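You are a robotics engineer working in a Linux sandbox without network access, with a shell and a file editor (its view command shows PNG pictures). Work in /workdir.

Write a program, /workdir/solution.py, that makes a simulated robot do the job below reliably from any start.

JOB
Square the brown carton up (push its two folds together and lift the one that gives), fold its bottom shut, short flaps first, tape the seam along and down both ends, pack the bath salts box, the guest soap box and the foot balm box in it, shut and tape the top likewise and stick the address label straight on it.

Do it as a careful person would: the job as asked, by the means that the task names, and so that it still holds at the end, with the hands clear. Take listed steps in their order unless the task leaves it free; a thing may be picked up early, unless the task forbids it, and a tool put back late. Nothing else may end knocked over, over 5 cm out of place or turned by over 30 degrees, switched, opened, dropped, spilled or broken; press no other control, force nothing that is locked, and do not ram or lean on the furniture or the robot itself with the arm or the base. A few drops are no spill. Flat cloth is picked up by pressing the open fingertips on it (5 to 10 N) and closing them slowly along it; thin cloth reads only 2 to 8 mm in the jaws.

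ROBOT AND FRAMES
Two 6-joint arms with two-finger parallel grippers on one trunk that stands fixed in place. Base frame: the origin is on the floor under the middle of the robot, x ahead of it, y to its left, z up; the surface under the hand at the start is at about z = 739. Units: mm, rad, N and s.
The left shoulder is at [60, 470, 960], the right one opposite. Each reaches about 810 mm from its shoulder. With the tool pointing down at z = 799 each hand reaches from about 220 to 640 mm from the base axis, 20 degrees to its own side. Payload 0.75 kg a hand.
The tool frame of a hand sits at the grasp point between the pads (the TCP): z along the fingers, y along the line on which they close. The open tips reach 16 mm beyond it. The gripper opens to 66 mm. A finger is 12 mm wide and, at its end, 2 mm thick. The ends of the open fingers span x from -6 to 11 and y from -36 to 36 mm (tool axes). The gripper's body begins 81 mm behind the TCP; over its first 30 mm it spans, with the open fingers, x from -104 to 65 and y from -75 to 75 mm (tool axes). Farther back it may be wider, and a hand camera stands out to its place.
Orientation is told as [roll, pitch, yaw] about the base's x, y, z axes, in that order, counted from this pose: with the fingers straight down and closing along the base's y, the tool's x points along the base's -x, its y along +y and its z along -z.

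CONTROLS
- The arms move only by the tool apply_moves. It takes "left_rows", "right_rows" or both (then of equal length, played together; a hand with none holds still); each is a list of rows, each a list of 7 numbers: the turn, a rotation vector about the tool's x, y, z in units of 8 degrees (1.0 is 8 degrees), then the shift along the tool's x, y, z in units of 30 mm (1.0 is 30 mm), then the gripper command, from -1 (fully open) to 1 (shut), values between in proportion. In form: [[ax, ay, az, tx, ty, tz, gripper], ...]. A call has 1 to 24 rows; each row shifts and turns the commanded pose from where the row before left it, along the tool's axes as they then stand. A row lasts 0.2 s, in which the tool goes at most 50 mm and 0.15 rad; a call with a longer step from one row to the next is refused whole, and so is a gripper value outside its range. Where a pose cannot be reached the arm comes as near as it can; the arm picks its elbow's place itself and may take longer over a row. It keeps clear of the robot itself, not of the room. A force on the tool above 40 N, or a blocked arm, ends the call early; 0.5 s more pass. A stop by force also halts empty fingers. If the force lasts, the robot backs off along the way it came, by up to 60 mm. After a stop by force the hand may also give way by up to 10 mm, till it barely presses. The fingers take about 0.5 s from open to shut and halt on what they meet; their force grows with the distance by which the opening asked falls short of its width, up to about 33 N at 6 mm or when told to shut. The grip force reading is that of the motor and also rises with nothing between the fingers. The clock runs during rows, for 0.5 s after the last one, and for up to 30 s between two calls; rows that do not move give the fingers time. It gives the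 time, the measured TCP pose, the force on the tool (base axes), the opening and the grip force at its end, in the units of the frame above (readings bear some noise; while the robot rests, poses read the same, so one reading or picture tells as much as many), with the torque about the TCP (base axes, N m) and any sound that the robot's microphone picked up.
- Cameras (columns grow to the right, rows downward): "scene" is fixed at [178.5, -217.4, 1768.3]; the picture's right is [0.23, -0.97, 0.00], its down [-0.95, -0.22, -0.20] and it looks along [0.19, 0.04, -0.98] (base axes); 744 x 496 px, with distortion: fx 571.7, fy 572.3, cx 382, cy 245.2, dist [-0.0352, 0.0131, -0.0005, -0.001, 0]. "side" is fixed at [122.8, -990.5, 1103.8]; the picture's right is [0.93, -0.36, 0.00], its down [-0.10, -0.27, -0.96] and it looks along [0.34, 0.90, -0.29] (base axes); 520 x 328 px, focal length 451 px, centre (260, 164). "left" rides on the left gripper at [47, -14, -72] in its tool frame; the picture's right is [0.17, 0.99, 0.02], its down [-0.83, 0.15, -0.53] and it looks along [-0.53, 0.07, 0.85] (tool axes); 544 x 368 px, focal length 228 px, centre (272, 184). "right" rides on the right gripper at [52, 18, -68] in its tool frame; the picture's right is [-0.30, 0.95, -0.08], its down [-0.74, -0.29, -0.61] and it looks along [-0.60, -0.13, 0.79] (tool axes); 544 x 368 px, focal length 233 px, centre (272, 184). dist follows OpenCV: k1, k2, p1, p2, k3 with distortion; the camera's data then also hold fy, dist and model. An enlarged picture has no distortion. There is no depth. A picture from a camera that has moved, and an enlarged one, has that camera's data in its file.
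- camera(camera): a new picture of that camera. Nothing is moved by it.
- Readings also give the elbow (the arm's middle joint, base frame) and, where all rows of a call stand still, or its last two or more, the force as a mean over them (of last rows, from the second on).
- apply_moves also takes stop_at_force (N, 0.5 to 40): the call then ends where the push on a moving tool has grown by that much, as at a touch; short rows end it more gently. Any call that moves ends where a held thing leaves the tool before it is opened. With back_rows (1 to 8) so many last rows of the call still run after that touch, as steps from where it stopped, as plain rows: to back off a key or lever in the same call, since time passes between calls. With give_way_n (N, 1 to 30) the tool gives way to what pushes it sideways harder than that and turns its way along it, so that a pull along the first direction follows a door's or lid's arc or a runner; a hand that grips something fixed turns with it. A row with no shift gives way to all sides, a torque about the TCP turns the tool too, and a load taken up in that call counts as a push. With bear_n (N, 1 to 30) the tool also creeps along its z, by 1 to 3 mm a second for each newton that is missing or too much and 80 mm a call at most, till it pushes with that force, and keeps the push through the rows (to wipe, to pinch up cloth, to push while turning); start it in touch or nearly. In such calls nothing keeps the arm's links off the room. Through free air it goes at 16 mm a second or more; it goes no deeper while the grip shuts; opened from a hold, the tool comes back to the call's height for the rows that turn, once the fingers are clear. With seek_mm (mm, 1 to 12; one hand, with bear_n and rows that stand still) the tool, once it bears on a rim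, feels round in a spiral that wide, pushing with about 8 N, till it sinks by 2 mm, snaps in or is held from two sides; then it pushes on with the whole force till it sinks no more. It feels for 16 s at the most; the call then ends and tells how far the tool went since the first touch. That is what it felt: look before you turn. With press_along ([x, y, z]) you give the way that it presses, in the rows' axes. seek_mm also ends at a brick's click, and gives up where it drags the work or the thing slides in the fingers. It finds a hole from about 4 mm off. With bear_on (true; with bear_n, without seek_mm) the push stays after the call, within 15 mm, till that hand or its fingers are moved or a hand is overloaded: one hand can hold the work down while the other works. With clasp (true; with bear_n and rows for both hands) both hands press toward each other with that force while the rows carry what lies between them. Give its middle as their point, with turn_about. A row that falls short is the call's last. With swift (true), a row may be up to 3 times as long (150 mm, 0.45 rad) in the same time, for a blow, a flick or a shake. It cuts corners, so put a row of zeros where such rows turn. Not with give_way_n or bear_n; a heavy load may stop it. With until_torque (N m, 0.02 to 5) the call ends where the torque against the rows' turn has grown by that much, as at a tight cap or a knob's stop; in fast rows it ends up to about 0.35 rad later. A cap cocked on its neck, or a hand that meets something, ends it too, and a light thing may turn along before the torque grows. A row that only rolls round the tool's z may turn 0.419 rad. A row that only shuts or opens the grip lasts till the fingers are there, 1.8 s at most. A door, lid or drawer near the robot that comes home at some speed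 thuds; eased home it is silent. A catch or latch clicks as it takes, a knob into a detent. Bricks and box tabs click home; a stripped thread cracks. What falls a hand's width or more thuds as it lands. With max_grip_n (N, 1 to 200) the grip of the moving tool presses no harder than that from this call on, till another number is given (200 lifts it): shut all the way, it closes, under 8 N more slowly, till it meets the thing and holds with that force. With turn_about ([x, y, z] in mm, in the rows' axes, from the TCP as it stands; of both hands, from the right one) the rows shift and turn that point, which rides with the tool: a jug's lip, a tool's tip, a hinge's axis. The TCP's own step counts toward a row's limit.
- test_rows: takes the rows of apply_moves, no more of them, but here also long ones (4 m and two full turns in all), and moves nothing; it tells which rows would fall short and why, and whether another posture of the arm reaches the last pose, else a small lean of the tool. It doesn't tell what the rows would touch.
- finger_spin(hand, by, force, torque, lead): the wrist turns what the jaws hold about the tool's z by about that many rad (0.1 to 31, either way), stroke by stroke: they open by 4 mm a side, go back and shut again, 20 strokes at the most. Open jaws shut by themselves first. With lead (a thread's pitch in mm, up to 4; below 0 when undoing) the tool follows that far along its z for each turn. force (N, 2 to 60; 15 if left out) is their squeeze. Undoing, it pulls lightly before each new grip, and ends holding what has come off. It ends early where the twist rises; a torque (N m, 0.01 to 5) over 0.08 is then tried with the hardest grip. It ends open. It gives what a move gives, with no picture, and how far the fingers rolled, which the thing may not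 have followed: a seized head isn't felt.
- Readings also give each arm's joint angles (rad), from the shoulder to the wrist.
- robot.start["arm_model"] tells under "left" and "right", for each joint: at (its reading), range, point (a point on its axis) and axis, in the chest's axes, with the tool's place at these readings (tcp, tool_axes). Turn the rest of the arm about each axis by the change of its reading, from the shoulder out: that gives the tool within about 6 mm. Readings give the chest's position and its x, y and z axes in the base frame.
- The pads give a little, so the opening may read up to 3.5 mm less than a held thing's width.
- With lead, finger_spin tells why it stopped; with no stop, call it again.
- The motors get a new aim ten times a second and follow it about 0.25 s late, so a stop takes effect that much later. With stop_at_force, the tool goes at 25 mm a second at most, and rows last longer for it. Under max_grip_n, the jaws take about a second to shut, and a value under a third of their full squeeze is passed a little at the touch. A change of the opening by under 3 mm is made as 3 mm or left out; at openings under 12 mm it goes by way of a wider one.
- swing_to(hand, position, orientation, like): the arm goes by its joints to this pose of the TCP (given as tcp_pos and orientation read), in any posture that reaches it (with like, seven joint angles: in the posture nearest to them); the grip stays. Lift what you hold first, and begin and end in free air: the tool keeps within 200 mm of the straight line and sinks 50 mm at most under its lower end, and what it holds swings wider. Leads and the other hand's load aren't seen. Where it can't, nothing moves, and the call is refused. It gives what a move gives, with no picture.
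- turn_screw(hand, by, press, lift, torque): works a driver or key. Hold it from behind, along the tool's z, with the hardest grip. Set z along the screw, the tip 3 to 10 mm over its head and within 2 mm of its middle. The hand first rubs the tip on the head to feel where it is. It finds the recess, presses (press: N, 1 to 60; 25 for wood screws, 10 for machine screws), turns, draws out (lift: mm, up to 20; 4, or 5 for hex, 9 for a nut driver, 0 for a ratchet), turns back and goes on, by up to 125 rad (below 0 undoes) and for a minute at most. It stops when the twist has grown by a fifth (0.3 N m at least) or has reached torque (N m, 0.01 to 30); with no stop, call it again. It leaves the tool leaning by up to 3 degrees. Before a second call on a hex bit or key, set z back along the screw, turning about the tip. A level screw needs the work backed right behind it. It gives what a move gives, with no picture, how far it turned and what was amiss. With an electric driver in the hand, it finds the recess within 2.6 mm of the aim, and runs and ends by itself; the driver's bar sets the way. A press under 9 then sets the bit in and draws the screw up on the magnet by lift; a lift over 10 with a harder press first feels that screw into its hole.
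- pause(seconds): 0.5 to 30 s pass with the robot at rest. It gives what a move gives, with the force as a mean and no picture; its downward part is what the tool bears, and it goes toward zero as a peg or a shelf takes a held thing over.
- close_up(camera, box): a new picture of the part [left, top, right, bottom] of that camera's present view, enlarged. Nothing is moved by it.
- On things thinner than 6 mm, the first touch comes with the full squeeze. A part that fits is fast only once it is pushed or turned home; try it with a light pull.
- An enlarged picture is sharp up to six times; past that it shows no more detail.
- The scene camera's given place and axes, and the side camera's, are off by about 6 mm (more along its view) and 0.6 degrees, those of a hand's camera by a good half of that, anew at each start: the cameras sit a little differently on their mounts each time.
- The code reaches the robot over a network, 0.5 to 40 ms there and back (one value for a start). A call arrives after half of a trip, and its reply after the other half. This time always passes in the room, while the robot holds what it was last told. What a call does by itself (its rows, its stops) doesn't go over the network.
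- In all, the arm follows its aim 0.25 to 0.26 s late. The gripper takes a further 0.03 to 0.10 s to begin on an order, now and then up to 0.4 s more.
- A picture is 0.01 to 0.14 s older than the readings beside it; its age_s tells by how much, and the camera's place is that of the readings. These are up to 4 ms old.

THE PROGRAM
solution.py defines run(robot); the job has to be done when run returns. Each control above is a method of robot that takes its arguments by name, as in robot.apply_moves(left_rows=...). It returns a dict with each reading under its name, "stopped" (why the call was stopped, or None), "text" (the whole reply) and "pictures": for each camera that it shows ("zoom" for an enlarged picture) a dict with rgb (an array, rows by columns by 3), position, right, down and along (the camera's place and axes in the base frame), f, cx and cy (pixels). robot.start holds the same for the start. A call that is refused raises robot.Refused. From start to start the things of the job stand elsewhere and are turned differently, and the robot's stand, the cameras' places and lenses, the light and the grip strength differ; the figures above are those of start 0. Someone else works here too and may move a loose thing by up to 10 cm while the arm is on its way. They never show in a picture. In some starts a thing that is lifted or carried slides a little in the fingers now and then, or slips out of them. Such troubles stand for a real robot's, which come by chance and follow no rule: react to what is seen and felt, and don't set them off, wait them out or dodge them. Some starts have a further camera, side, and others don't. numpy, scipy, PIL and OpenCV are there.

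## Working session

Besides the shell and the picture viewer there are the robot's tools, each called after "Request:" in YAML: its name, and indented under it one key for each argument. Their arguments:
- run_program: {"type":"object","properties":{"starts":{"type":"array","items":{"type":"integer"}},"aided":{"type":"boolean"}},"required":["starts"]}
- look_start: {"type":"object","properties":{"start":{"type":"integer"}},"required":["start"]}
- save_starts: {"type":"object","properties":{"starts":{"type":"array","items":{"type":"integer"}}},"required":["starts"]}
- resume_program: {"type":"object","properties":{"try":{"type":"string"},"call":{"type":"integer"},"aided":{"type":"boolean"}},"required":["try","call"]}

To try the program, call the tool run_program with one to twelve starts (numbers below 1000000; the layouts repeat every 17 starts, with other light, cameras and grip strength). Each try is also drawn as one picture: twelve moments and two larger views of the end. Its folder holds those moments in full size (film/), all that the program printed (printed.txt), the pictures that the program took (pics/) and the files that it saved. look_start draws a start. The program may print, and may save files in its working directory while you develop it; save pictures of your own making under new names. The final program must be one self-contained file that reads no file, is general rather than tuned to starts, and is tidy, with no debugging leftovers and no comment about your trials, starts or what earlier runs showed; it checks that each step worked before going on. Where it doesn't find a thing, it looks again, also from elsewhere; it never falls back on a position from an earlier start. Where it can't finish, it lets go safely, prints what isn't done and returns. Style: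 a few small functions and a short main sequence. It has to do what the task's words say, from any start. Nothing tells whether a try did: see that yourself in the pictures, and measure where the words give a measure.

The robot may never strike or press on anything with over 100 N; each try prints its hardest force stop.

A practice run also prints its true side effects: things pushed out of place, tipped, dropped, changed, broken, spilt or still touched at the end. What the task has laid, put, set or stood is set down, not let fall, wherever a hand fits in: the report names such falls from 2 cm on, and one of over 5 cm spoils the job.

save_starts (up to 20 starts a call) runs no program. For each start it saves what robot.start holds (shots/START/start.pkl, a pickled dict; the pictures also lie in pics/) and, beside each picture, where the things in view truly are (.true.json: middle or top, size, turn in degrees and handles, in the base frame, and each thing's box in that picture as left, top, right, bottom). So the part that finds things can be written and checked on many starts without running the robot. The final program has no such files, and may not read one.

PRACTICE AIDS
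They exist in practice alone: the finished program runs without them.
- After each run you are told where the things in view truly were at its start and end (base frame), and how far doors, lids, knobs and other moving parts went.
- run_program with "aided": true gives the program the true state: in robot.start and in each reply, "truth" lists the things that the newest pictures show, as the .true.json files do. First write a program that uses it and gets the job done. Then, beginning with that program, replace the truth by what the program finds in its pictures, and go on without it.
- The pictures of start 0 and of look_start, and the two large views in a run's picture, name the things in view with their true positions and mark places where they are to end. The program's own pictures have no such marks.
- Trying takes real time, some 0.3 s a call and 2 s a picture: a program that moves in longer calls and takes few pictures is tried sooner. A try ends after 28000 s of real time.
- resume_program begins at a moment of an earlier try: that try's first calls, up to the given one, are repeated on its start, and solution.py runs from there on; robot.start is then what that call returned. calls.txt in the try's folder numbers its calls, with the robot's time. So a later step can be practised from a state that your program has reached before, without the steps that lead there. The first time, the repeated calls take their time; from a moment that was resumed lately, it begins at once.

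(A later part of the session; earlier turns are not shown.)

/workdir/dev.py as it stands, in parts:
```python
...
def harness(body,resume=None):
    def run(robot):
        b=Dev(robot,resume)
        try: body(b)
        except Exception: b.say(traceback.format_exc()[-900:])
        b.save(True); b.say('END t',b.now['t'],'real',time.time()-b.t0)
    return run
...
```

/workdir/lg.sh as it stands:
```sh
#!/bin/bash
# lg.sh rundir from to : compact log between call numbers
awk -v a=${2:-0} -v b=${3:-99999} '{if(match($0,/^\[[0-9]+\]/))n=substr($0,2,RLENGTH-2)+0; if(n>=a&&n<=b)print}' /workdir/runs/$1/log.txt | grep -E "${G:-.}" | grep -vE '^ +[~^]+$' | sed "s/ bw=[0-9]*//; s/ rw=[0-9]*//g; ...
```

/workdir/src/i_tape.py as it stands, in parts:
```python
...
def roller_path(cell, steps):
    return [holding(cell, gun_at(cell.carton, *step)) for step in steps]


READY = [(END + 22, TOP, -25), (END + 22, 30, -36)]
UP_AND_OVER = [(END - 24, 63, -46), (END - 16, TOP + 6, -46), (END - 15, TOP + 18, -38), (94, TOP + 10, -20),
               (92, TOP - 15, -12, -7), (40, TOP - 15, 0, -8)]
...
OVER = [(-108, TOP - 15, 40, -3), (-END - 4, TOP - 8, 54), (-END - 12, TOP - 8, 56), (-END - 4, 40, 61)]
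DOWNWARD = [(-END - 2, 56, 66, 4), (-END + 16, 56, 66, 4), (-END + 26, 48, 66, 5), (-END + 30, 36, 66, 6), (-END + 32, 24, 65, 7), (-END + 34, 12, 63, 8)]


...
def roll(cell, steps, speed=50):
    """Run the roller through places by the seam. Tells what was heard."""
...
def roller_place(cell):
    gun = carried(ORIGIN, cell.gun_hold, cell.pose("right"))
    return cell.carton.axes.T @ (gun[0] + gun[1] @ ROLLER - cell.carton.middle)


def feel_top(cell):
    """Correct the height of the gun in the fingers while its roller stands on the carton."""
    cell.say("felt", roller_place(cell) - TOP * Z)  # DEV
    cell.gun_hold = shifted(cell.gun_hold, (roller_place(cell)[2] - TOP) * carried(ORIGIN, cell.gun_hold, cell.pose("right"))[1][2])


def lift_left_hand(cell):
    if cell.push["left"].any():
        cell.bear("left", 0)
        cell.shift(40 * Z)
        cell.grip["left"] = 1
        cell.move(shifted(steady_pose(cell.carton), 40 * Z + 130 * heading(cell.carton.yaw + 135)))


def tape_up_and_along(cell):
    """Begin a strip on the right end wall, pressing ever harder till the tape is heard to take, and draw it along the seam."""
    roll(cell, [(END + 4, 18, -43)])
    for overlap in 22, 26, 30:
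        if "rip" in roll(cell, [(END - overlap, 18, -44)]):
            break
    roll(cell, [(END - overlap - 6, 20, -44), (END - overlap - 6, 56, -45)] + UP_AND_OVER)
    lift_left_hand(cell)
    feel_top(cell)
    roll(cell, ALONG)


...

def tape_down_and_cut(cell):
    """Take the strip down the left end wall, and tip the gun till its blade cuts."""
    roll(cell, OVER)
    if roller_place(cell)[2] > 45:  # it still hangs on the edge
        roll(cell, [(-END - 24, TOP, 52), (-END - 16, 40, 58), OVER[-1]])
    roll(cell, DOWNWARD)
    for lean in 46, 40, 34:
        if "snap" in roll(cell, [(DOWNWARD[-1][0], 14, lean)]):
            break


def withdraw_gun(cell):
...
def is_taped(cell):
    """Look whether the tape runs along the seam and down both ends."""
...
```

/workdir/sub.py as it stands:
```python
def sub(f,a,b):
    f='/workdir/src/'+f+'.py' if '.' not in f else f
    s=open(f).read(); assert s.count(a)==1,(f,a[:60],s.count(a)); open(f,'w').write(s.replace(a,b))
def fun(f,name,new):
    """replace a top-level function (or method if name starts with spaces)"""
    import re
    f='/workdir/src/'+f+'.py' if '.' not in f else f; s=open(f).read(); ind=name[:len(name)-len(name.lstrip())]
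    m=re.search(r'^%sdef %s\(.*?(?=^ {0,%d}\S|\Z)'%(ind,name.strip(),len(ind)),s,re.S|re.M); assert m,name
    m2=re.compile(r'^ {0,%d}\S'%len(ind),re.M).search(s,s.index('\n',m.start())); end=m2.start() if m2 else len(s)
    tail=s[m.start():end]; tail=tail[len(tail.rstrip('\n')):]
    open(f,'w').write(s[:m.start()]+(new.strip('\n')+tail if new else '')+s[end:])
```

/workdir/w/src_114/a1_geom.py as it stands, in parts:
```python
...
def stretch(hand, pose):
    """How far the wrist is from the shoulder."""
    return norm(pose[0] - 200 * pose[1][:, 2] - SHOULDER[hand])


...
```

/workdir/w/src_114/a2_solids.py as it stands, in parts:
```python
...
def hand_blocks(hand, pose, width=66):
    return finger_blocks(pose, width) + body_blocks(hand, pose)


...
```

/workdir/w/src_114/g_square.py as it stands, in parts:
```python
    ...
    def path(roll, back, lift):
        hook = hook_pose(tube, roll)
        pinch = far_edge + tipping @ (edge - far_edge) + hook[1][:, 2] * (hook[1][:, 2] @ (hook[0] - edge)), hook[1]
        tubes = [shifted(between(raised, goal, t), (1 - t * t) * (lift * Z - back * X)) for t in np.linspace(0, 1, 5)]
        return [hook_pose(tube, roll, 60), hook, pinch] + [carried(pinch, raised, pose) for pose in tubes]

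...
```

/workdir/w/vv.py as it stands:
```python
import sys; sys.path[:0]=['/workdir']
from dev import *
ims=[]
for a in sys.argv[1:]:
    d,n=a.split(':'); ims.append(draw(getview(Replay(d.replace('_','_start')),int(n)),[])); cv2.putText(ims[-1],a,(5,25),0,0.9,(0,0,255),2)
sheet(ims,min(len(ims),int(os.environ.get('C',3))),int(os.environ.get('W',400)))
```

```bash
cd /workdir && export OMP_NUM_THREADS=1; python3 w/g5.py 114 2>&1 | cut -c1-170; cat runs/116_start37/log.txt | sed 's/np.float64//g' | cut -c1-170 | head -40
```

```text
14 22 b f26 ### ### -0,-13,33,a-0 0,-17,23,a1 1,-17,19,a1* -1,-15,-9,a1
14 22 t f26 ### --# 1,-8,33,a-0 -0,-17,19,a2 -1,-17,17,a2 -1,-20,-12,a4
14 22 t f26 ### #-# 2,-12,34,a-0* 0,-12,1,a1
14 22 t f27 ### #-# 1,-8,31,a-1 0,-11,22,a-0 0,-16,16,a1 -1,-18,-11,a2
14 22 t f26 ### ### 0,-4,33,a-2 1,-4,26,a-2 0,-4,23,a-2* 1,-4,-6,a-1*
14 34 b f24 ##- ### -0,-2,28,a-2 -1,-2,22,a-1 0,-4,21,a-1* 1,-5,-8,a0*
14 34 t f24 ##- ### 1,-1,29,a-2 1,-2,22,a-2 -0,-4,18,a-2* 0,-2,-10,a-1*
14 35 b f33 ##- ### 1,8,34,a-3 -0,9,33,a-3* -1,5,-2,a-1*
14 35 t f33 ##- ### -1,9,34,a-3 0,6,34,a-2* -0,6,3,a-1*
14 37 b f21 -#- --- -1,-16,24,a2 -1,-19,15,a4 -2,-22,12,a4 -5,-27,-18,a6
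14 37 b f21 -#- ##- -0,-12,24,a1* -1,-12,-7,a2
14 37 b f21 -#- ##- 183,-132,35,a30 193,-137,34,a29 197,-142,36,a30 198,-140,6,a30
14 38 b f32 ##- ##- -1,-2,34,a-2* -0,-3,3,a-0
14 38 t f33 ##- ### 1,2,33,a-1 1,3,31,a-1* 0,6,1,a-1*
14 40 b f32 ### ### -0,-14,29,a-0 -0,-14,27,a-0* -2,-17,-4,a1*
14 40 t f32 ### ### 1,-2,33,a-2 1,-2,32,a-3* 1,0,2,a-2*
14 41 b f28 ### ##- -1,-6,30,a-1 0,-9,28,a-0 -1,-10,25,a-0* 1,-11,-5,a1
14 46 b f33 -## ### -0,2,38,a-3* -2,1,3,a-1*
14 46 b f33 ### ### -0,3,39,a-0 -0,3,37,a-1* 1,-0,8,a0
14 46 t f33 ### ### -1,1,35,a-3 0,0,35,a-3 -1,1,33,a-3* 1,1,3,a-2*
14 47 b f33 ### ### 0,3,34,a-1 -1,3,32,a-1 1,-0,31,a-1* 0,-4,-1,a1*
14 47 t f32 ### ### 0,2,34,a-1 0,1,33,a-1* -1,-1,3,a0*
14 48 b f25 ##- ### -1,-4,26,a-2 1,-8,16,a-0 2,-11,16,a0* 1,-10,-10,a0
14 49 b f33 ##- ### -1,8,32,a-4* 1,8,1,a-2*
14 49 t f33 ##- ### 0,-3,32,a-1* 0,-2,0,a-0*
[257] STOP ['heard: rip']
[259] [-101.6   48.    61.     4. ] [-126.1  -13.9   28.9] [-1.4  6.7 -6.3] M 6.3 12.1  | [ 355. -226.  867.  -43.   90.]
[262] [-101.6   30.    61.     4. ] [-127.3  -14.8    4.5] [-1.7  8.3 -7.6] M 5.9 6.4  | [ 356. -228.  867.  -43.   90.]
[265] [-101.6   10.    61.     4. ] [-127.   -16.5  -14. ] [-1.8  8.6 -8. ] M 5.0 4.5  |
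[268] STOP ['heard: snap']
[285] seen [ 410.8 -177.8  -44.1   87.2   90.    90.    90.    90. ] [77.5] [ 412.  -174.5  867. ]  |
[286] tape [-41. -40. -41. -41. -41. -42. -42. -41. -42. -43. -42. -42. -43. -42. -42. -44. -43. -43. -44. -44. -44.]
[288] tape [ 3.  2.  1.  1.  0. -1.]
[289] tape [ -2.  -3. -15. -20. -11.  -0.]
[290] shown [(1.0), (0.0), (0.6666666666666666)]
[290] END t 586.6 real 82.6
```

```bash
cd /workdir && cat > solution.py <<'E'
import sys; sys.path.insert(0,'/workdir')
from dev import *
def body(b):
    b.quiet=1; b.tracing=0
    roll(b, OVER)
    b.tracing=1
    roll(b, [(-END + 6, 46, 61, 8), (-END + 16, 46, 61, 12), (-END + 22, 48, 61, 16), (-END + 28, 50, 61, 20), (-END + 30, 40, 61, 22), (-END + 30, 28, 61, 23), (-END + 30, 16, 60, 24)])
    b.tracing=0
    for lean in 46, 40, 34:
        if "snap" in roll(b, [(-END + 30, 14, lean, 20)]):
            break
    withdraw_gun(b); is_taped(b)
run=harness(body,('114_start37',256))
E
python3 -c "import ast;ast.parse(open('/workdir/solution.py').read())"
```

```text
(no output)
```

Request:
resume_program:
  try: "114_start37"
  call: 256
  aided: true

```text
start 37: the program ran to its end; ended at 582 s after 31 calls; force stops 0; side effects: none; picture: runs/117_start37/film.png
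truly, at the start (base frame, mm): brown carton middle [444.0, -147.0, 742.0], turned -68.0 degrees; bath salts box middle [385.0, 63.0, 761.0], turned -149.0 degrees; brown carton inside top [402.0, -164.0, 819.0], turned -68.0 degrees; guest soap box middle [384.0, 227.0, 756.0], turned -3.0 degrees; foot balm box middle [259.0, 169.0, 759.0], turned -47.0 degrees; address label middle [525.0, 125.0, 815.0], turned -76.0 degrees; brown carton left bottom flap middle [352.0, -146.0, 749.0], turned to 0.0 degrees (shut 90.0, open 0.0); brown carton front bottom flap middle [361.0, -180.0, 742.0], turned to 0.0 degrees (shut 90.0, open 0.0); brown carton left wall middle [431.0, -115.0, 749.0], turned to 2.0 degrees (shut 90.0, open 0.0); brown carton back bottom flap middle [417.0, -319.0, 751.0], turned to 0.0 degrees (shut 90.0, open 0.0); brown carton left top flap middle [509.0, -83.0, 749.0], turned to 0.0 degrees (shut 90.0, open 0.0); brown carton front top flap middle [526.0, -114.0, 742.0], turned to 0.0 degrees (shut 90.0, open 0.0); brown carton back wall middle [499.0, -286.0, 751.0], turned to 178.0 degrees (shut 90.0, open 0.0); brown carton right bottom flap middle [433.0, -351.0, 745.0], turned to -0.0 degrees (shut 90.0, open 0.0); brown carton right wall middle [512.0, -319.0, 745.0], turned to 2.0 degrees (shut 90.0, open 0.0); label feeder middle [550.0, 131.0, 778.0], turned -76.0 degrees
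truly, at the end (base frame, mm): brown carton middle [353.0, -225.0, 867.0], turned -44.0 degrees; bath salts box middle [379.0, 325.0, 761.0], turned -179.0 degrees; brown carton inside top [406.0, -169.0, 911.0], turned -44.0 degrees; guest soap box middle [384.0, 227.0, 756.0], turned -3.0 degrees; foot balm box middle [259.0, 169.0, 759.0], turned -47.0 degrees; address label middle [525.0, 125.0, 815.0], turned -76.0 degrees; red tape gun middle [575.0, -536.0, 769.0], turned -20.0 degrees
truly, parts that move: brown carton left bottom flap turns from 90 (shut) to 0 (open) degrees: 0 at the start, 0 to 90.2 on the way, 90.1 at the end; brown carton front bottom flap turns from 90 (shut) to 0 (open) degrees: 0 at the start, 0 to 90.3 on the way, 90.3 at the end; brown carton left wall turns from 90 (shut) to 0 (open) degrees: 2 at the start, 2 to 87.4 on the way, 87.4 at the end; brown carton back bottom flap turns from 90 (shut) to 0 (open) degrees: 0 at the start, 0 to 90.3 on the way, 90.3 at the end; brown carton left top flap turns from 90 (shut) to 0 (open) degrees: 0 at the start, 0 to 0 on the way, -0 at the end; brown carton front top flap turns from 90 (shut) to 0 (open) degrees: 0 at the start, 0 to 0.7 on the way, 0.7 at the end; brown carton back wall turns from 90 (shut) to 0 (open) degrees: 178 at the start, 92.6 to 178 on the way, 92.6 at the end; brown carton right bottom flap turns from 90 (shut) to 0 (open) degrees: -0 at the start, -0 to 90 on the way, 90 at the end
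```

```bash
cd /workdir && cat runs/117_start37/log.txt | sed 's/np.float64//g' | cut -c1-170 | head -40
```

```text
[257] STOP ['heard: rip']
[258] [-119.6   46.    61.     8. ] [-123.9   -2.3   38.2] [-0.4  1.4 -4.3] M 3.7 5.1  |
[259] [-109.6   46.    61.    12. ] [-124.8   -1.4   33.7] [-0.8  3.6 -4.7] M 5.7 11.6  |
[260] [-103.6   48.    61.    16. ] [-124.7   -0.5   30.5] [-1.2  5.6 -5.5] M 6.6 14.5  |
[261] [-97.6  50.   61.   20. ] [-126.1   -1.3   25.7] [-1.8  8.1 -7.1] M 6.9 14.7  |
[262] [-95.6  40.   61.   22. ] [-126.1   -1.9   13.5] [-2.6  9.  -7.7] M 5.8 13.3  |
[263] [-95.6  28.   61.   23. ] [-126.1   -1.7    2.5] [-2.5  9.  -7.7] M 5.8 12.8  |
[264] [-95.6  16.   60.   24. ] [-126.9   -1.6  -11.3] [-2.6  9.3 -8.1] M 4.9 13.0  |
[265] STOP ['heard: snap']
[282] seen [ 407.2 -174.4  -44.7   88.2   90.    90.    90.    90. ] [72.6] [ 408.5 -171.5  867. ]  |
[283] tape [-42. -40. -40. -41. -41. -41. -42. -42. -41. -43. -42. -42. -43. -43. -43. -43. -44. -44. -44. -44. -44.]
[285] tape [ 3.  0.  2.  2.  1. -0.]
[286] tape [ 10.   5. -11. -21. -17.  -3.]
[287] shown [(1.0), (0.0), (0.6666666666666666)]
[287] END t 582.5 real 102.1
```

```bash
cd /workdir && export OMP_NUM_THREADS=1; cat w/g2.py; python3 w/g2.py 114_start37 240 268 | cut -c1-170; echo; python3 w/g2.py 114_start37 303 328 | cut -c1-170
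```

```text
"""g2.py run a b : roller per call"""
import sys; sys.path[:0]=['/workdir']
from dev import *
np.set_printoptions(precision=0)
r=Replay(sys.argv[1]); last=0
for n in range(int(sys.argv[2]),int(sys.argv[3])+1):
    if n in r.pics or n not in r.hist: continue
    r.at(n); c=r.carton; T=tgun(r); C=tcarton(r); A=about_z(c.yaw+wrap(bearing(C[1])-c.yaw,180)); f=lambda h:(lambda G:c.axes.T@(G[0]+G[1]@ROLLER-c.middle))(carried(ORIGIN,r.gun_hold,h))
    if norm(r.aim['right'][0]-last)<.1: continue
    last=r.aim['right'][0]; d=A.T@T[1][:,0]
    print(n,'cmd',f(r.aim['right']),'est',f(r.pose('right')),'true',A.T@(T[0]+T[1]@ROLLER-C[0]),'lean %.0f %.0f'%(bearing([-d[2],d[0]]),57*d[1]),'F',A.T@r.now['right_force'],'M',10*A.T@r.now['right_moment'],'s %.0f'%stretch('right',r.pose('right')),'C',A.T@(C[0]-c.middle))
240 cmd [ 539. -127.  -26.] est [ 456. -151.   66.] true [ 459. -155.   70.] lean 41 4 F [11.  8.  2.] M [-2.  3.  0.] s 556 C [-1.  3.  2.]
242 cmd [148.   0.  66.] est [152.   2.  65.] true [154.  -4.  66.] lean -23 -0 F [ 1. -0. -3.] M [-0.  0.  1.] s 564 C [-1.  3.  2.]
244 cmd [130.   0.  22.] est [133.  -4.  19.] true [134.  -5.  22.] lean -42 -1 F [-9. -7. -6.] M [ 0. -3. -1.] s 566 C [-1.  3.  2.]
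245 cmd [104.  -0.  24.] est [122.  -5.  18.] true [125.  -7.  16.] lean -40 1 F [14.  8. -4.] M [-1. -6.  0.] s 550 C [-1.  3.  2.]
247 cmd [40. -8. 51.] est [42. -0. 61.] true [ 39. -10.  63.] lean 0 -1 F [3. 7. 3.] M [-2.  2.  0.] s 460 C [-1.  3.  2.]
252 cmd [-70.  -3.  51.] est [-60.   5.  66.] true [-57.  -8.  64.] lean 25 -1 F [ 3. -3.  3.] M [ 1. -4.  1.] s 447 C [-1.  3.  2.]
257 cmd [-130.    9.   40.] est [-131.    6.   37.] true [-131.  -10.   34.] lean 60 -1 F [-0.  0. -2.] M [-1.  4.  2.] s 500 C [-1.  3.  2.]
258 cmd [-104.    9.   44.] est [-117.    7.   37.] true [-126.  -16.   24.] lean 55 -1 F [-10.   6.  -6.] M [-0.  6. -2.] s 482 C [-1.  3.  2.]
259 cmd [-100.    9.   44.] est [-113.    7.   37.] true [-126.  -15.   20.] lean 53 -1 F [-9.  6. -5.] M [-0.  6. -2.] s 479 C [-1.  3.  2.]
260 cmd [-96.   9.  44.] est [-109.    7.   38.] true [-126.  -18.   17.] lean 51 -2 F [-10.   5.  -6.] M [-0.  6. -2.] s 477 C [-1.  3.  2.]
261 cmd [-92.   9.  44.] est [-107.    8.   37.] true [-126.  -19.   15.] lean 51 -3 F [-10.   6.  -5.] M [ 0.  7. -1.] s 474 C [-1.  3.  2.]
262 cmd [-88.   9.  44.] est [-106.    8.   36.] true [-128.  -22.   12.] lean 49 -3 F [-11.   6.  -4.] M [ 0.  8. -1.] s 471 C [-1.  3.  2.]
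263 cmd [-86.   8.  14.] est [-103.    7.    5.] true [-130.  -27.  -18.] lean 42 -5 F [-10.   5.  -7.] M [ 3.  6. -0.] s 458 C [-1.  3.  2.]
264 cmd [-86.   7.  14.] est [-104.    8.   11.] true [-133.  -26.   -8.] lean 34 -5 F [-9.  6. -3.] M [ 2.  4. -1.] s 450 C [-1.  3.  2.]
265 cmd [-86.   6.  14.] est [-105.    7.   14.] true [-136.  -25.   -2.] lean 28 -5 F [-8.  6. -1.] M [ 2.  4. -1.] s 446 C [-1.  3.  2.]
266 cmd [-86.   5.  14.] est [-107.    8.   16.] true [-139.  -25.    4.] lean 22 -6 F [-9.  6. -1.] M [ 2.  4. -1.] s 441 C [-1.  3.  2.]
267 cmd [-144.    4.  106.] est [-147.    5.  105.] true [-175.  -26.   96.] lean 21 -7 F [-1.  2. -7.] M [2. 2. 1.] s 515 C [-1.  3.  2.]

303 cmd [ 474. -152. -167.] est [ 476. -152. -167.] true [ 526. -134.  -98.] lean 90 23 F [-3. -2.  1.] M [-1.  1. -0.] s 470 C [-1.  3.  2.]
305 cmd [ 480. -156. -237.] est [ 484. -156. -235.] true [ 526. -134.  -98.] lean 90 23 F [-4. -3.  3.] M [-1.  1.  1.] s 469 C [-1.  3.  2.]
306 cmd [ 477. -155. -238.] est [ 481. -156. -237.] true [ 526. -134.  -98.] lean 90 23 F [-1.  1.  2.] M [ 0. -1.  0.] s 470 C [-1.  3.  2.]
308 cmd [ 543. -131. -116.] est [ 543. -135. -122.] true [ 556. -126. -107.] lean 45 16 F [-9. -5. -4.] M [-1. -0. -0.] s 551 C [-1.  3.  2.]
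310 cmd [ 543. -131.  -26.] est [ 542. -136.  -38.] true [ 544. -130.  -37.] lean 38 15 F [-8. -5. -7.] M [-1.  1. -0.] s 579 C [-1.  3.  2.]
313 cmd [148.   0.  66.] est [150.   0.  64.] true [152.  -5.  60.] lean -23 -1 F [-7. -7. -8.] M [-1. -0.  1.] s 562 C [-1.  3.  2.]
315 cmd [130.   0.  22.] est [135.  -4.  19.] true [134.   1.  17.] lean -41 1 F [-10.  -7.  -5.] M [ 0. -3. -1.] s 564 C [-1.  3.  2.]
316 cmd [104.   0.  24.] est [124.  -5.  18.] true [126.  -1.  13.] lean -39 2 F [13.  8. -4.] M [-1. -6.  1.] s 550 C [-1.  3.  2.]
318 cmd [40. -8. 51.] est [43.  0. 64.] true [38. -9. 63.] lean -0 -0 F [3. 7. 5.] M [-2.  3.  1.] s 457 C [-1.  3.  2.]
323 cmd [-70.  -3.  51.] est [-60.   5.  66.] true [-60.  -7.  63.] lean 25 -0 F [ 3. -4.  2.] M [ 1. -4.  1.] s 447 C [-1.  3.  2.]
```

```bash
cd /workdir && export OMP_NUM_THREADS=1; python3 w/g2.py 114_start37 324 334 | cut -c1-170; grep -h "hold\|felt" runs/114_start{37,22,34,48}/log.txt | cut -c1-120; python3 w/vv.py 114_37:243 114_37:314 114_37:304
```

```text
324 cmd [-70.  -3.  51.] est [-60.   5.  66.] true [-60.  -7.  63.] lean 25 -0 F [ 2. -4.  2.] M [ 1. -3.  1.] s 447 C [-1.  3.  2.]
330 cmd [-130.    9.   40.] est [-130.    7.   36.] true [-132.   -7.   31.] lean 59 -0 F [-0.  2. -2.] M [-1.  5.  1.] s 499 C [-1.  3.  2.]
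331 cmd [-104.    9.   44.] est [-115.    7.   38.] true [-126.  -12.   24.] lean 55 -0 F [-10.   5.  -6.] M [-0.  6. -1.] s 482 C [-1.  3.  2.]
332 cmd [-102.    8.   14.] est [-112.    8.   10.] true [-126.  -12.   -7.] lean 47 -1 F [-9.  6. -6.] M [ 2.  4. -1.] s 466 C [-1.  3.  2.]
333 cmd [-102.    7.   14.] est [-111.    6.   10.] true [-127.  -13.   -3.] lean 39 -2 F [-9.  6. -6.] M [ 2.  4. -1.] s 459 C [-1.  3.  2.]
334 cmd [-102.    6.   14.] est [-113.    6.   10.] true [-132.  -14.   -2.] lean 32 -2 F [-8.  7. -4.] M [ 1.  4. -1.] s 453 C [-1.  3.  2.]
[243] hold [-0.6 -0.3 -2.4  0.7  0.8 -0.3] [66.4]
[251] felt [42.3 -0.6 -4.8]
[314] hold [-1.8 -0.5 -3.1  0.4  1.8 -0.5] [60.9]
[322] felt [43.2  0.  -2.5]
[383] hold [-0.7 -0.4 -1.7  0.9  0.3 -0.3] [67.6]
[393] felt [ 41.6  -4.2 -11.8]
[243] hold [ 3.6  1.4 -2.6 -2.   1.5  1.4] [65.7]
[251] felt [42.1  2.5  3.6]
[538] hold [ 2.1  0.7 -3.2 -0.3  2.   0.7] [64.4]
[547] felt [42.  6.  5.]
[609] hold [ 1.9  0.4 -3.2 -1.1  1.7  0.2] [63.6]
[618] felt [41.6  3.2 -0.9]
[676] hold [ 0.2  0.5 -2.8 -1.   1.5  0.4] [60.9]
[684] felt [42.1  4.2  0.7]
[748] hold [ 0.1  1.  -0.1 -1.6 -0.4  1.1] [63.4]
[756] felt [42.8  6.2  4. ]
[268] hold [ 1.2 -0.1  3.1 -0.1 -1.3 -0.2] [64.3]
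[276] felt [41.3  0.9 -0.7]
[586] hold [ 2.6 -0.3  1.8 -0.4 -0.5 -0.2] [63.9]
[594] felt [41.7  4.  -1.1]
[322] hold [-1.4  0.   5.   0.2  6.2 -0.1] [37.4]
[330] felt [40.2 -0.8 -5.4]
[395] hold [-1.3  0.   5.7 -0.1  6.4 -0.1] [36.9]
[403] felt [40.   2.1 -4. ]
[468] hold [-2.   0.1  5.7 -0.4  6.4  0.1] [38.8]
[476] felt [41.6  4.8 -2.1]
[545] hold [-3.6  0.3  5.6  0.2  5.7 -0.1] [36.4]
[553] felt [41.9  6.2 -1.9]
[620] hold [-1.3 -0.2  5.7 -0.7  5.7 -0.1] [40.7]
[630] felt [39.3  5.9 -4.2]
```

View /workdir/w/a.png

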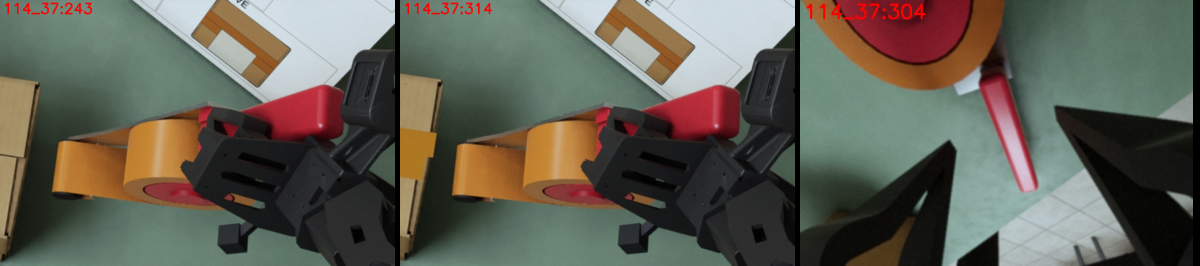

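```bash
cd /workdir; cat > solution.py <<'E'
import sys; sys.path.insert(0,'/workdir')
from dev import *
def body(b):
    b.quiet=1; b.tracing=0
    roll(b, OVER+[(-END - 4, 50, 80, 0)])
    b.tracing=1
    roll(b, [(-END + 6, 50, 80, 2), (-END + 14, 50, 80, 4), (-END + 20, 52, 80, 6), (-END + 24, 52, 80, 8), (-END + 26, 40, 80, 10), (-END + 26, 28, 80, 10), (-END + 26, 16, 80, 10)])
    b.tracing=0
    for lean in 46, 40, 34:
        if "snap" in roll(b, [(-END + 26, 14, lean, 12)]):
            break
    withdraw_gun(b); is_taped(b)
run=harness(body,('114_start37',256))
E
```

```text
(no output)
```

Request:
resume_program:
  try: "114_start37"
  call: 256
  aided: true

```text
start 37: the program ran to its end; ended at 587 s after 34 calls; force stops 0; side effects: none; picture: runs/118_start37/film.png
truly, at the start (base frame, mm): brown carton middle [444.0, -147.0, 742.0], turned -68.0 degrees; bath salts box middle [385.0, 63.0, 761.0], turned -149.0 degrees; brown carton inside top [402.0, -164.0, 819.0], turned -68.0 degrees; guest soap box middle [384.0, 227.0, 756.0], turned -3.0 degrees; foot balm box middle [259.0, 169.0, 759.0], turned -47.0 degrees; address label middle [525.0, 125.0, 815.0], turned -76.0 degrees; brown carton left bottom flap middle [352.0, -146.0, 749.0], turned to 0.0 degrees (shut 90.0, open 0.0); brown carton front bottom flap middle [361.0, -180.0, 742.0], turned to 0.0 degrees (shut 90.0, open 0.0); brown carton left wall middle [431.0, -115.0, 749.0], turned to 2.0 degrees (shut 90.0, open 0.0); brown carton back bottom flap middle [417.0, -319.0, 751.0], turned to 0.0 degrees (shut 90.0, open 0.0); brown carton left top flap middle [509.0, -83.0, 749.0], turned to 0.0 degrees (shut 90.0, open 0.0); brown carton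 front top flap middle [526.0, -114.0, 742.0], turned to 0.0 degrees (shut 90.0, open 0.0); brown carton back wall middle [499.0, -286.0, 751.0], turned to 178.0 degrees (shut 90.0, open 0.0); brown carton right bottom flap middle [433.0, -351.0, 745.0], turned to -0.0 degrees (shut 90.0, open 0.0); brown carton right wall middle [512.0, -319.0, 745.0], turned to 2.0 degrees (shut 90.0, open 0.0); label feeder middle [550.0, 131.0, 778.0], turned -76.0 degrees
truly, at the end (base frame, mm): brown carton middle [353.0, -225.0, 867.0], turned -44.0 degrees; bath salts box middle [379.0, 325.0, 761.0], turned -179.0 degrees; brown carton inside top [406.0, -169.0, 911.0], turned -44.0 degrees; guest soap box middle [384.0, 227.0, 756.0], turned -3.0 degrees; foot balm box middle [259.0, 169.0, 759.0], turned -47.0 degrees; address label middle [525.0, 125.0, 815.0], turned -76.0 degrees; red tape gun middle [575.0, -537.0, 769.0], turned -20.0 degrees
truly, parts that move: brown carton left bottom flap turns from 90 (shut) to 0 (open) degrees: 0 at the start, 0 to 90.2 on the way, 90.1 at the end; brown carton front bottom flap turns from 90 (shut) to 0 (open) degrees: 0 at the start, 0 to 90.3 on the way, 90.3 at the end; brown carton left wall turns from 90 (shut) to 0 (open) degrees: 2 at the start, 2 to 87.4 on the way, 87.4 at the end; brown carton back bottom flap turns from 90 (shut) to 0 (open) degrees: 0 at the start, 0 to 90.3 on the way, 90.3 at the end; brown carton left top flap turns from 90 (shut) to 0 (open) degrees: 0 at the start, 0 to 0 on the way, -0 at the end; brown carton front top flap turns from 90 (shut) to 0 (open) degrees: 0 at the start, 0 to 0.7 on the way, 0.7 at the end; brown carton back wall turns from 90 (shut) to 0 (open) degrees: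 178 at the start, 92.6 to 178 on the way, 92.6 at the end; brown carton right bottom flap turns from 90 (shut) to 0 (open) degrees: -0 at the start, -0 to 90 on the way, 90 at the end
```

```bash
cd /workdir && cat runs/118_start37/log.txt | sed 's/np.float64//g' | cut -c1-170 | head -40
```

```text
[257] STOP ['heard: rip']
[259] STOP ['heard: rip']
[259] [-119.6   50.    80.     2. ] [-125.1   -6.5   41.6] [ 1.   2.1 -3.9] M 4.3 6.4  |
[260] [-111.6   50.    80.     4. ] [-125.2  -12.    38. ] [ 0.8  3.3 -5.6] M 5.7 13.3  |
[261] [-105.6   52.    80.     6. ] [-125.3  -14.2   32.7] [ 0.6  5.7 -6.9] M 5.6 15.3  |
[262] STOP ['heard: rip']
[262] [-101.6   52.    80.     8. ] [-125.5  -14.3   30.3] [ 0.6  6.3 -7.3] M 6.2 18.4  |
[263] [-99.6  40.   80.   10. ] [-126.8  -19.9    4.7] [ 0.3 10.5 -9.9] M 6.1 15.1  |
[264] [-99.6  28.   80.   10. ] [-125.8  -20.1   -5.1] [ 0.2  9.9 -9.9] M 6.0 14.6  |
[265] [-99.6  16.   80.   10. ] [-127.9  -22.5  -17.6] [  0.3  10.6 -10.8] M 6.7 14.5  |
[266] STOP ['heard: snap']
[285] seen [ 407.  -174.3  -44.7   88.3   90.    90.    90.    90. ] [76.5] [ 408.5 -171.5  867. ]  |
[286] tape [-42. -40. -41. -41. -41. -41. -42. -42. -42. -43. -42. -42. -43. -43. -42. -44. -43. -43. -44. -44. -44.]
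[288] tape [-41. -38. -35. -34. -33. -32.]
[289] tape [ 12.   3.  -5. -20. -19.  -4.]
[290] shown [(1.0), (1.0), (0.6666666666666666)]
[290] END t 587.0 real 109.9
```

```bash
cd /workdir && export OMP_NUM_THREADS=1
python3 - <<'E'
from sub import *
sub('i_tape','''DOWNWARD = [(-END - 2, 56, 66, 4), (-END + 16, 56, 66, 4), (-END + 26, 48, 66, 5), (-END + 30, 36, 66, 6), (-END + 32, 24, 65, 7), (-END + 34, 12, 63, 8)]
''','''DOWNWARD = [(-END - 4, 52), (-END + 16, 52), (-END + 26, 50), (-END + 29, 38), (-END + 30, 26), (-END + 31, 14)]
''')
sub('i_tape','''UP_AND_OVER = [(END - 24, 63, -46),''','''DABS = [(END - overlap, height + rise, -44) for height in (10, 29, 48) for overlap, rise in ((-2, 6), (30, 0))]
UP_AND_OVER = [(END - 20, 60, -46),''')
fun('i_tape','tape_up_and_along','''def tape_up_and_along(cell):
    """Dab a strip onto the right end wall and draw it along the seam."""
    roll(cell, DABS + UP_AND_OVER)
    lift_left_hand(cell)
    feel_top(cell)
    roll(cell, ALONG)
''')
fun('i_tape','tape_down_and_cut','''def flattest(cell, along, height):
    """A step for the gun lying as flat as there is room for; the flatter it lies, the less its push pries the jaws open."""
    for lean in range(80, 59, -2):
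        pose, = roller_path(cell, [(along, height, lean)])
        if gap(hand_blocks("right", pose), TRUNK) > 18 and stretch("right", pose) < 565:
            break
    return along, height, lean, 4


def tape_down_and_cut(cell):
    """Take the strip down the left end wall, and tip the gun till its blade cuts."""
    roll(cell, OVER)
    if roller_place(cell)[2] > 45:  # it still hangs on the edge
        roll(cell, [(-END - 24, TOP, 52), (-END - 16, 40, 58), OVER[-1]])
    roll(cell, [flattest(cell, *step) for step in DOWNWARD])
    for lean in 46, 40, 34:
        if "snap" in roll(cell, [(*DOWNWARD[-1], lean, 4)]):
            break
''')
E
grep -n "TRUNK =" src/*.py; cat w/t2.py | head -30; G='.' W=170 ./lg.sh 114_start37 335 382 | sed 's/np.float64//g' | head -50
```

```text
src/a2_solids.py:49:TRUNK = [block(np.zeros(3), np.eye(3), [-200, -600, 600], [175, 600, 830])]
import sys; sys.path[:0]=['/workdir']
from dev import *
np.set_printoptions(precision=0)
cells=pickle.load(open('/workdir/w/cells.pkl','rb'))
def one(k):
    c=cells[k]; c.gun_home=c.gun; return [find_workplace(c,u) for u in (0,1)]
if not os.path.exists('w/wp.pkl') or len(sys.argv)>1: pickle.dump([[tuple(x) for x in w] for w in multiprocessing.Pool(2).map(one,range(17))],open('w/wp.pkl','wb'))
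WP=[[Carton(*x) for x in w] for w in pickle.load(open('w/wp.pkl','rb'))]
if __name__=='__main__':
  seen=set()
  for k,w in enumerate(WP):
    for c in w:
        key=(*c.middle[:2].round(),round(c.yaw),c.flaps[4])
        if key in seen: continue
        seen.add(key); P=lambda s:carried(USUAL_HOLD,ORIGIN,gun_at(c,*s)); out=[]
        for lean in 61,72,82:
            p=[P(s) for s in READY+UP_AND_OVER+ALONG+OVER+[(-END+6,44,lean),(-END+6,10,lean)]]
            out.append('%d r%d t%d l%d'%(max(stretch('right',x) for x in p[-2:]),best_posture('right',p)[1],gap(hand_blocks('right',p[-1],22),TRUNK),gap(gun_blocks(gun_at(c,-END,10,lean)),hand_blocks('left',steady_pose(c),0))))
        print(k,np.array(key),'R',round(stretch('right',P((END+4,22,-44)))),round(stretch('right',P((END-6,54,-46)))),'L',round(stretch('right',P(OVER[-1]))),' | '.join(out))
[342] snap
[346] STOP ['stopped in row 3 (right hand): the held thing left the tool; the commanded pose is now the measured one']
[346] MISHAP shut_and_tape dev.Mishap: a thing slipped out of the fingers ['shut_and_tape' 'tape_seam' 'put_gun' 'arrive' 'move' 'move' 'play']
[355] seen [407 -174 -44 87 32 90 57 90] [74] [408 -172 867]
[355] seen [407 -174 -44 88 90 90 90 90] [73] [408 -172 867]
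[362] seen [407 -174 -44 88 90 90 90 90] [73] [408 -172 867]
[362] seen [407 -174 -44 87 30 90 57 90] [75] [408 -172 867]
[362] held [-2 -2 1]
[370] gun (array([-0 -1  0]) (-05929493262850917)) [78]
[376] STOP ['stopped in row 4 (right hand): the force on the tool passed its limit at 40 N (the readings are from after the stop); the commanded pose is now the measured 
[377] STOP ['stopped in row 5 (right hand): the force on the tool passed its limit at 40 N (the readings are from after the stop); the commanded pose is now the measured 
```

```bash
cd /workdir && cat src/h_flaps.py; cat src/m_main.py
```

```text
# ---------------------------------------------------------------- folding the flaps

FRONT, RIGHT, BACK, LEFT = range(4)


def standing(cell, x, y, yaw, corner=90, flaps=(0,) * 8):
    """The carton on its open lower flaps or, once these are shut, on its bottom."""
    height = HALF_HEIGHT[0] + (CARD / 2 if flaps[4] else FLAP)
    return Carton(np.array([x, y, cell.table + height]), about_z(yaw), corner, tuple(flaps))


def hinge(carton, side):
    """The frame of an upper flap's hinge: x along it, y inward, z up."""
    middle, R, half = carton.blocks()[3 * side]
    return middle + half[2] * R[:, 2], R


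def flap_angle(view, carton, side, expected):
    """The angle at which a flap's free edge shows; the expected one where it doesn't."""
    (origin, R), angles = hinge(carton, side), np.arange(-10, 101)
    edge = origin + np.arange(-60, 61, 2)[:, None] * R[:, 0] + FLAP * (sin(angles)[:, None] * R[:, 1] + cos(angles)[:, None] * Z)[:, None]
    before, on, beyond = (sample(view.rgb, view.pixels(edge + inward * R[:, 1])) for inward in (-3, 0, 3))
    step, flutes = np.linalg.norm(before - beyond, axis=2)[:, 2:], np.linalg.norm(on[:, 2:] - on[:, :-2], axis=2)
    clearness = np.percentile(step + 2 * flutes, 40, axis=1) / (1 + ((angles - expected) / 25) ** 2)
    return angles[clearness.argmax()] if clearness.max() > 0.08 else expected


def fit_standing(cell, view, place, flaps):
    """The standing carton that fits the picture best near a guess, after the share of its outline that shows."""
    mask, shut = view.mask(BROWN), flaps[FRONT] == flaps[BACK] == 90
    bent, x = [angle != 0 and not shut for angle in flaps[:4]], np.array([*place, *flaps[:4]])

    def model(x):
        return standing(cell, *x[:4], (*x[4:], *flaps[4:]))

    for reaches in (30, 12), (20, 8), (8, 4):
        x, seen = fit(lambda x: [(view, view.pose, model(x).blocks(), mask)], x,
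                      [30, 30, 10, 6, *np.where(bent, 3, 0.01 if shut else 1)], reaches, inner=True)
        x[4:] = [flap_angle(view, model(x), side, flaps[side]) if bent[side] else 90 * shut for side in range(4)]
    cell.angles("seen", x, seen * 100, tcarton(cell)[0] if cell.truth else "")  # DEV
    return seen[0], model(x)


def find_standing(cell, view, expected):
    """The standing carton, about where it was or else where the picture is brown, with its flaps as expected or as before."""
    old, rated = cell.carton, [(0.45, None)]
    places = [(*old.middle[:2], old.yaw, old.corner)]
    for middle, _, _, yaw, _ in patches(view, flat_mask(view), old.middle[2] + 20, 5)[:2]:
        places += [(*middle[:2], old.yaw + wrap(yaw - old.yaw, 180) * k, corner) for k in (0, 1) for corner in (90, 60)]
    for place in places:
        for flaps in dict.fromkeys([expected, old.flaps]):
            share, carton = fit_standing(cell, view, place, flaps)
            rated.append((share - 0.1 * (flaps != expected), carton))
        share, carton = max(rated, key=lambda rating: rating[0])
        if share > 0.55:
            break
    return carton


def see_standing(cell, *changes):
    """Find the standing carton again; some flaps may be expected at new angles, as (side, angle)."""
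    expected = tuple(dict(changes).get(*flap) for flap in enumerate(cell.carton.flaps))
    cell.carton = cell.seek("carton", lambda view: find_standing(cell, view, expected), cell.carton.middle, 260)
    return cell.carton


def pinch_pose(frame, axes, angle, radius=44):
    R = turn(frame[1][:, 0], -angle)
    return eased("right", tips_at(frame[0] + radius * R @ Z, R @ axes))


def on_flap(frame, angle, off=0):
    """The point on a flap's outer face at which a finger pushes it."""
    radius = np.interp(angle, [20, 90, 120], [58, 44, 36])
    return frame[0] + frame[1] @ turn(X, -angle) @ [0, -CARD / 2 - off, radius]


def astride(frame, axes, point, width=66):
    """The upright hand astride a hinge, with the tip of its outer finger on a point."""
    return eased("right", tips_at(point + width / 2 * frame[1][:, 1], axes))


def across(carton, side):
    """The upright right hand with its jaws across a flap."""
    return about_z(carton.yaw + carton.corner * (side % 2)) @ DOWN


def bend_flap(cell, side, angle):
    """Turn a flap in a pinch; it springs back about half way."""
    frame, axes, begin = hinge(cell.carton, side), across(cell.carton, side), cell.carton.flaps[side]
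    arc = [pinch_pose(frame, axes, a) for a in np.linspace(begin, angle, 5)]
    cell.reach(right=[pinch_pose(frame, axes, begin, 100)] + arc, right_width=50, height=1020)
    cell.arrive(right=arc[0])
    cell.jaws(right=0)
    arc = [shifted(pose, -6 * Z) for pose in arc]
    cell.move(right=arc, speed=100, rest=25)
    cell.move(right=arc[3:1:-1], speed=100)
    cell.jaws(right=66)
    cell.move(right=pinch_pose(frame, axes, 0, 110))
    keep_in_place(cell, (side, (begin + angle) / 2))


def push_short_flaps(cell):
    """Push the short flaps down in turn, while the other hand keeps the light carton from sliding."""
    near, far, axes = hinge(cell.carton, LEFT), hinge(cell.carton, RIGHT), across(cell.carton, RIGHT)
    steps = {side: [(begin, 12)] + [(a, 0) for a in (*np.linspace(begin, 96, 6), 112)]
             for side, begin in enumerate(cell.carton.flaps)}
    left = [eased("left", tips_at(on_flap(near, *step), leaning(near[1][:, 1], 40))) for step in steps[LEFT]]
    right = [astride(far, axes, on_flap(far, *step), 50) for step in steps[RIGHT]]
    cell.reach([eased("left", shifted(left[0], 45 * Z))] + left, [shifted(right[0], 45 * Z)] + right, height=1020, left_width=0, right_width=50)
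    cell.move(left[:2], right[:2], speed=80)
    cell.move(right=right[2:-1], speed=60)
    cell.move(left[2:-1], speed=60)
    cell.move(shifted(left[-1], -15 * Z), right[-1], speed=60, rest=25)
    cell.angles(near[1].T @ (cell.tips("left") - near[0]), far[1].T @ (cell.tips("right") - far[0]) - 25 * Y)  # DEV
    cell.move(left[-2:2:-1] + [eased("left", shifted(left[3], 50 * Z))], right[-2:2:-1] + [shifted(right[3], 50 * Z)], speed=100)
    keep_in_place(cell, (LEFT, 66), (RIGHT, 62))


def crease(cell, side):
    """Squeeze a short flap toward its wall, so far that it stays level afterwards."""
    frame, axes = hinge(cell.carton, side), across(cell.carton, side)

    def pose(inward, height, width=66):
        return astride(frame, axes, frame[0] + frame[1] @ [0, inward, height], width)

    cell.reach(right=pose(-16, 100), right_width=66, height=1000)
    cell.arrive(right=pose(-16, 40))
    for step in (-15, 15, 66), (-13, -8, 66), (-6, -28, 66), (-2, -28, 44), (-2, -28, 20):
        cell.grip["right"] = 1 - step[2] / 33
        cell.track(right=pose(*step))
    cell.angles(cell.width("right"), frame[1].T @ (cell.tips("right") - frame[0]))  # DEV
    cell.call("pause", seconds=6)
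    cell.grip["right"] = -1
    cell.move(right=[cell.leading("right", pose(-10, h)) for h in (-20, 110)], speed=60)
    keep_in_place(cell, (side, 92))


def hold_pose(carton, along=-80):
    """The open left hand on both long flaps."""
    return eased("left", tips_at(carton.at(along, 0, HALF_HEIGHT[0] + CARD), leaning(heading(carton.yaw - 32), 48)))


def end_pinch(carton, side, angle, out=0):
    """The left hand with its jaws across the end of a long flap."""
    R = turn(X, angle if side == BACK else -angle)
    tips = hinge(carton, side)[0] + carton.axes @ (R @ [-77, 0, 55] + [-out, 0, out / 4])
    return tips_at(tips, carton.axes @ about_y(angle / 16) @ R @ leaning(X, 76))


def turn_long_flap(cell, side, angle):
    """Turn it in a pinch, which does not push the light carton away."""
    begin = cell.carton.flaps[side]
    before, arc = end_pinch(cell.carton, side, begin, 50), [end_pinch(cell.carton, side, a) for a in np.linspace(begin, angle, 7)]
    cell.reach([before] + arc, left_width=44 - begin / 3, height=1020)
    cell.settle(before)
    cell.move(cell.leading("left", arc[0]), speed=80)
    cell.jaws(left=0)
    cell.trace = lambda i: [hinge(cell.carton, side)[1].T @ (cell.tips("left") - hinge(cell.carton, side)[0]), cell.width("left")]  # DEV
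    cell.move([shifted(pose, -angle / 14 * Z) for pose in arc], speed=80)


def fold_long_flap(cell, side):
    """The left hand turns it most of the way, then the right one presses it down till it has taken the fold."""
    carton, (origin, R) = cell.carton, hinge(cell.carton, side)
    press = [tips_at(origin + 20 * carton.axes[:, 0] + R @ [0, *place], leaning(carton.axes[:, 1], 5))
             for place in ((44, 105), (54, 50), (54, 18), (54, -3), (54, 30), (44, 55), (44, 105))]
    cell.reach(right=press, right_width=66, height=1020)
    turn_long_flap(cell, side, 66)
    cell.move(right=press[1:3], speed=80)
    cell.angles("taken")  # DEV
    cell.jaws(left=14)
    cell.move(end_pinch(carton, side, 66, 50), speed=80)
    cell.angles("out")  # DEV
    cell.move(right=press[3], speed=50, rest=30)
    cell.angles("pressed", cell.now["right_force"])  # DEV
    cell.move(right=press[4:], speed=80)


def spread_long_flaps(cell):
    """Long flaps that lean in by a few degrees bar the short ones' way."""
    for side in FRONT, BACK:
        turn_long_flap(cell, side, -14)
        cell.call("pause", seconds=5)
        cell.jaws(left=44)
        cell.move(end_pinch(cell.carton, side, 0, 50), speed=80)
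        keep_in_place(cell)


def hold_shut(cell):
    """The folded long flaps spring back to form a roof; hold that down with the open left hand."""
    keep_in_place(cell, (FRONT, 53), (BACK, 53))
    path = [shifted(hold_pose(cell.carton), height * Z) for height in (90, 55, -2)]
    cell.reach(path, left_width=66, height=1020)
    cell.arrive(path[1])
    cell.move(path[2], speed=50)
    cell.bear("left", 14)
    off = see_standing(cell, *((side, 90) for side in range(4))).axes.T @ (cell.tips("left") - tips_of(hold_pose(cell.carton)))
    cell.angles("held", off)  # DEV
    if (np.abs(off) > [20, 15, 7]).any() or not in_place(cell, 1.6):
        raise Mishap("the long flaps would not shut")


def fold_short_flaps(cell):
    for side in LEFT, RIGHT:
        if cell.carton.flaps[side] < 12:
            bend_flap(cell, side, 45)
        if cell.carton.flaps[side] < 12:
            spread_long_flaps(cell)
            raise Mishap("a short flap would not bend")
    if min(cell.carton.flaps[LEFT], cell.carton.flaps[RIGHT]) < 45:
        push_short_flaps(cell)
    for side in LEFT, RIGHT:
        if cell.carton.flaps[side] >= 45:
            crease(cell, side)
    if min(cell.carton.flaps[LEFT], cell.carton.flaps[RIGHT]) < 75:
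        raise Mishap("the short flaps would not stay down")


@persistent
def fold_flaps(cell):
    """Fold the four upper flaps, the short ones first."""
    if keep_in_place(cell).flaps[FRONT] < 6:
        fold_short_flaps(cell)
    for side in FRONT, BACK:
        if cell.carton.flaps[side] < 44:
            fold_long_flap(cell, side)
            if keep_in_place(cell, (side, 53)).flaps[side] < 44:
                raise Mishap("a long flap would not fold")


# ---------------------------------------------------------------- the job

@persistent
def shut_and_tape(cell):
    hold_shut(cell)
    tape_seam(cell)
    if not is_taped(cell):
        raise Mishap("the tape does not cover the seam and both ends")


def seal(cell):
    fold_flaps(cell)
    shut_and_tape(cell)


def run(robot):
    cell = Cell(robot)
    steps = [(survey, "finding the things"), (square_up, "squaring the carton up"), (seal, "shutting and taping the bottom"),
             (turn_over, "turning the carton over"), (pack, "packing the boxes"), (seal, "shutting and taping the top"),
             (stick_label, "sticking the label on"), (return_gun, "putting the tape gun back")]
    try:
        while steps:
            steps[0][0](cell)
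            cell.park()
            del steps[0]
    except (Failed, robot.Refused) as reason:
        with contextlib.suppress(Failed, robot.Refused):
            let_go(cell)
        print(f"Stopped because {reason}. Not done: {', '.join(what for _, what in steps)}.")
```

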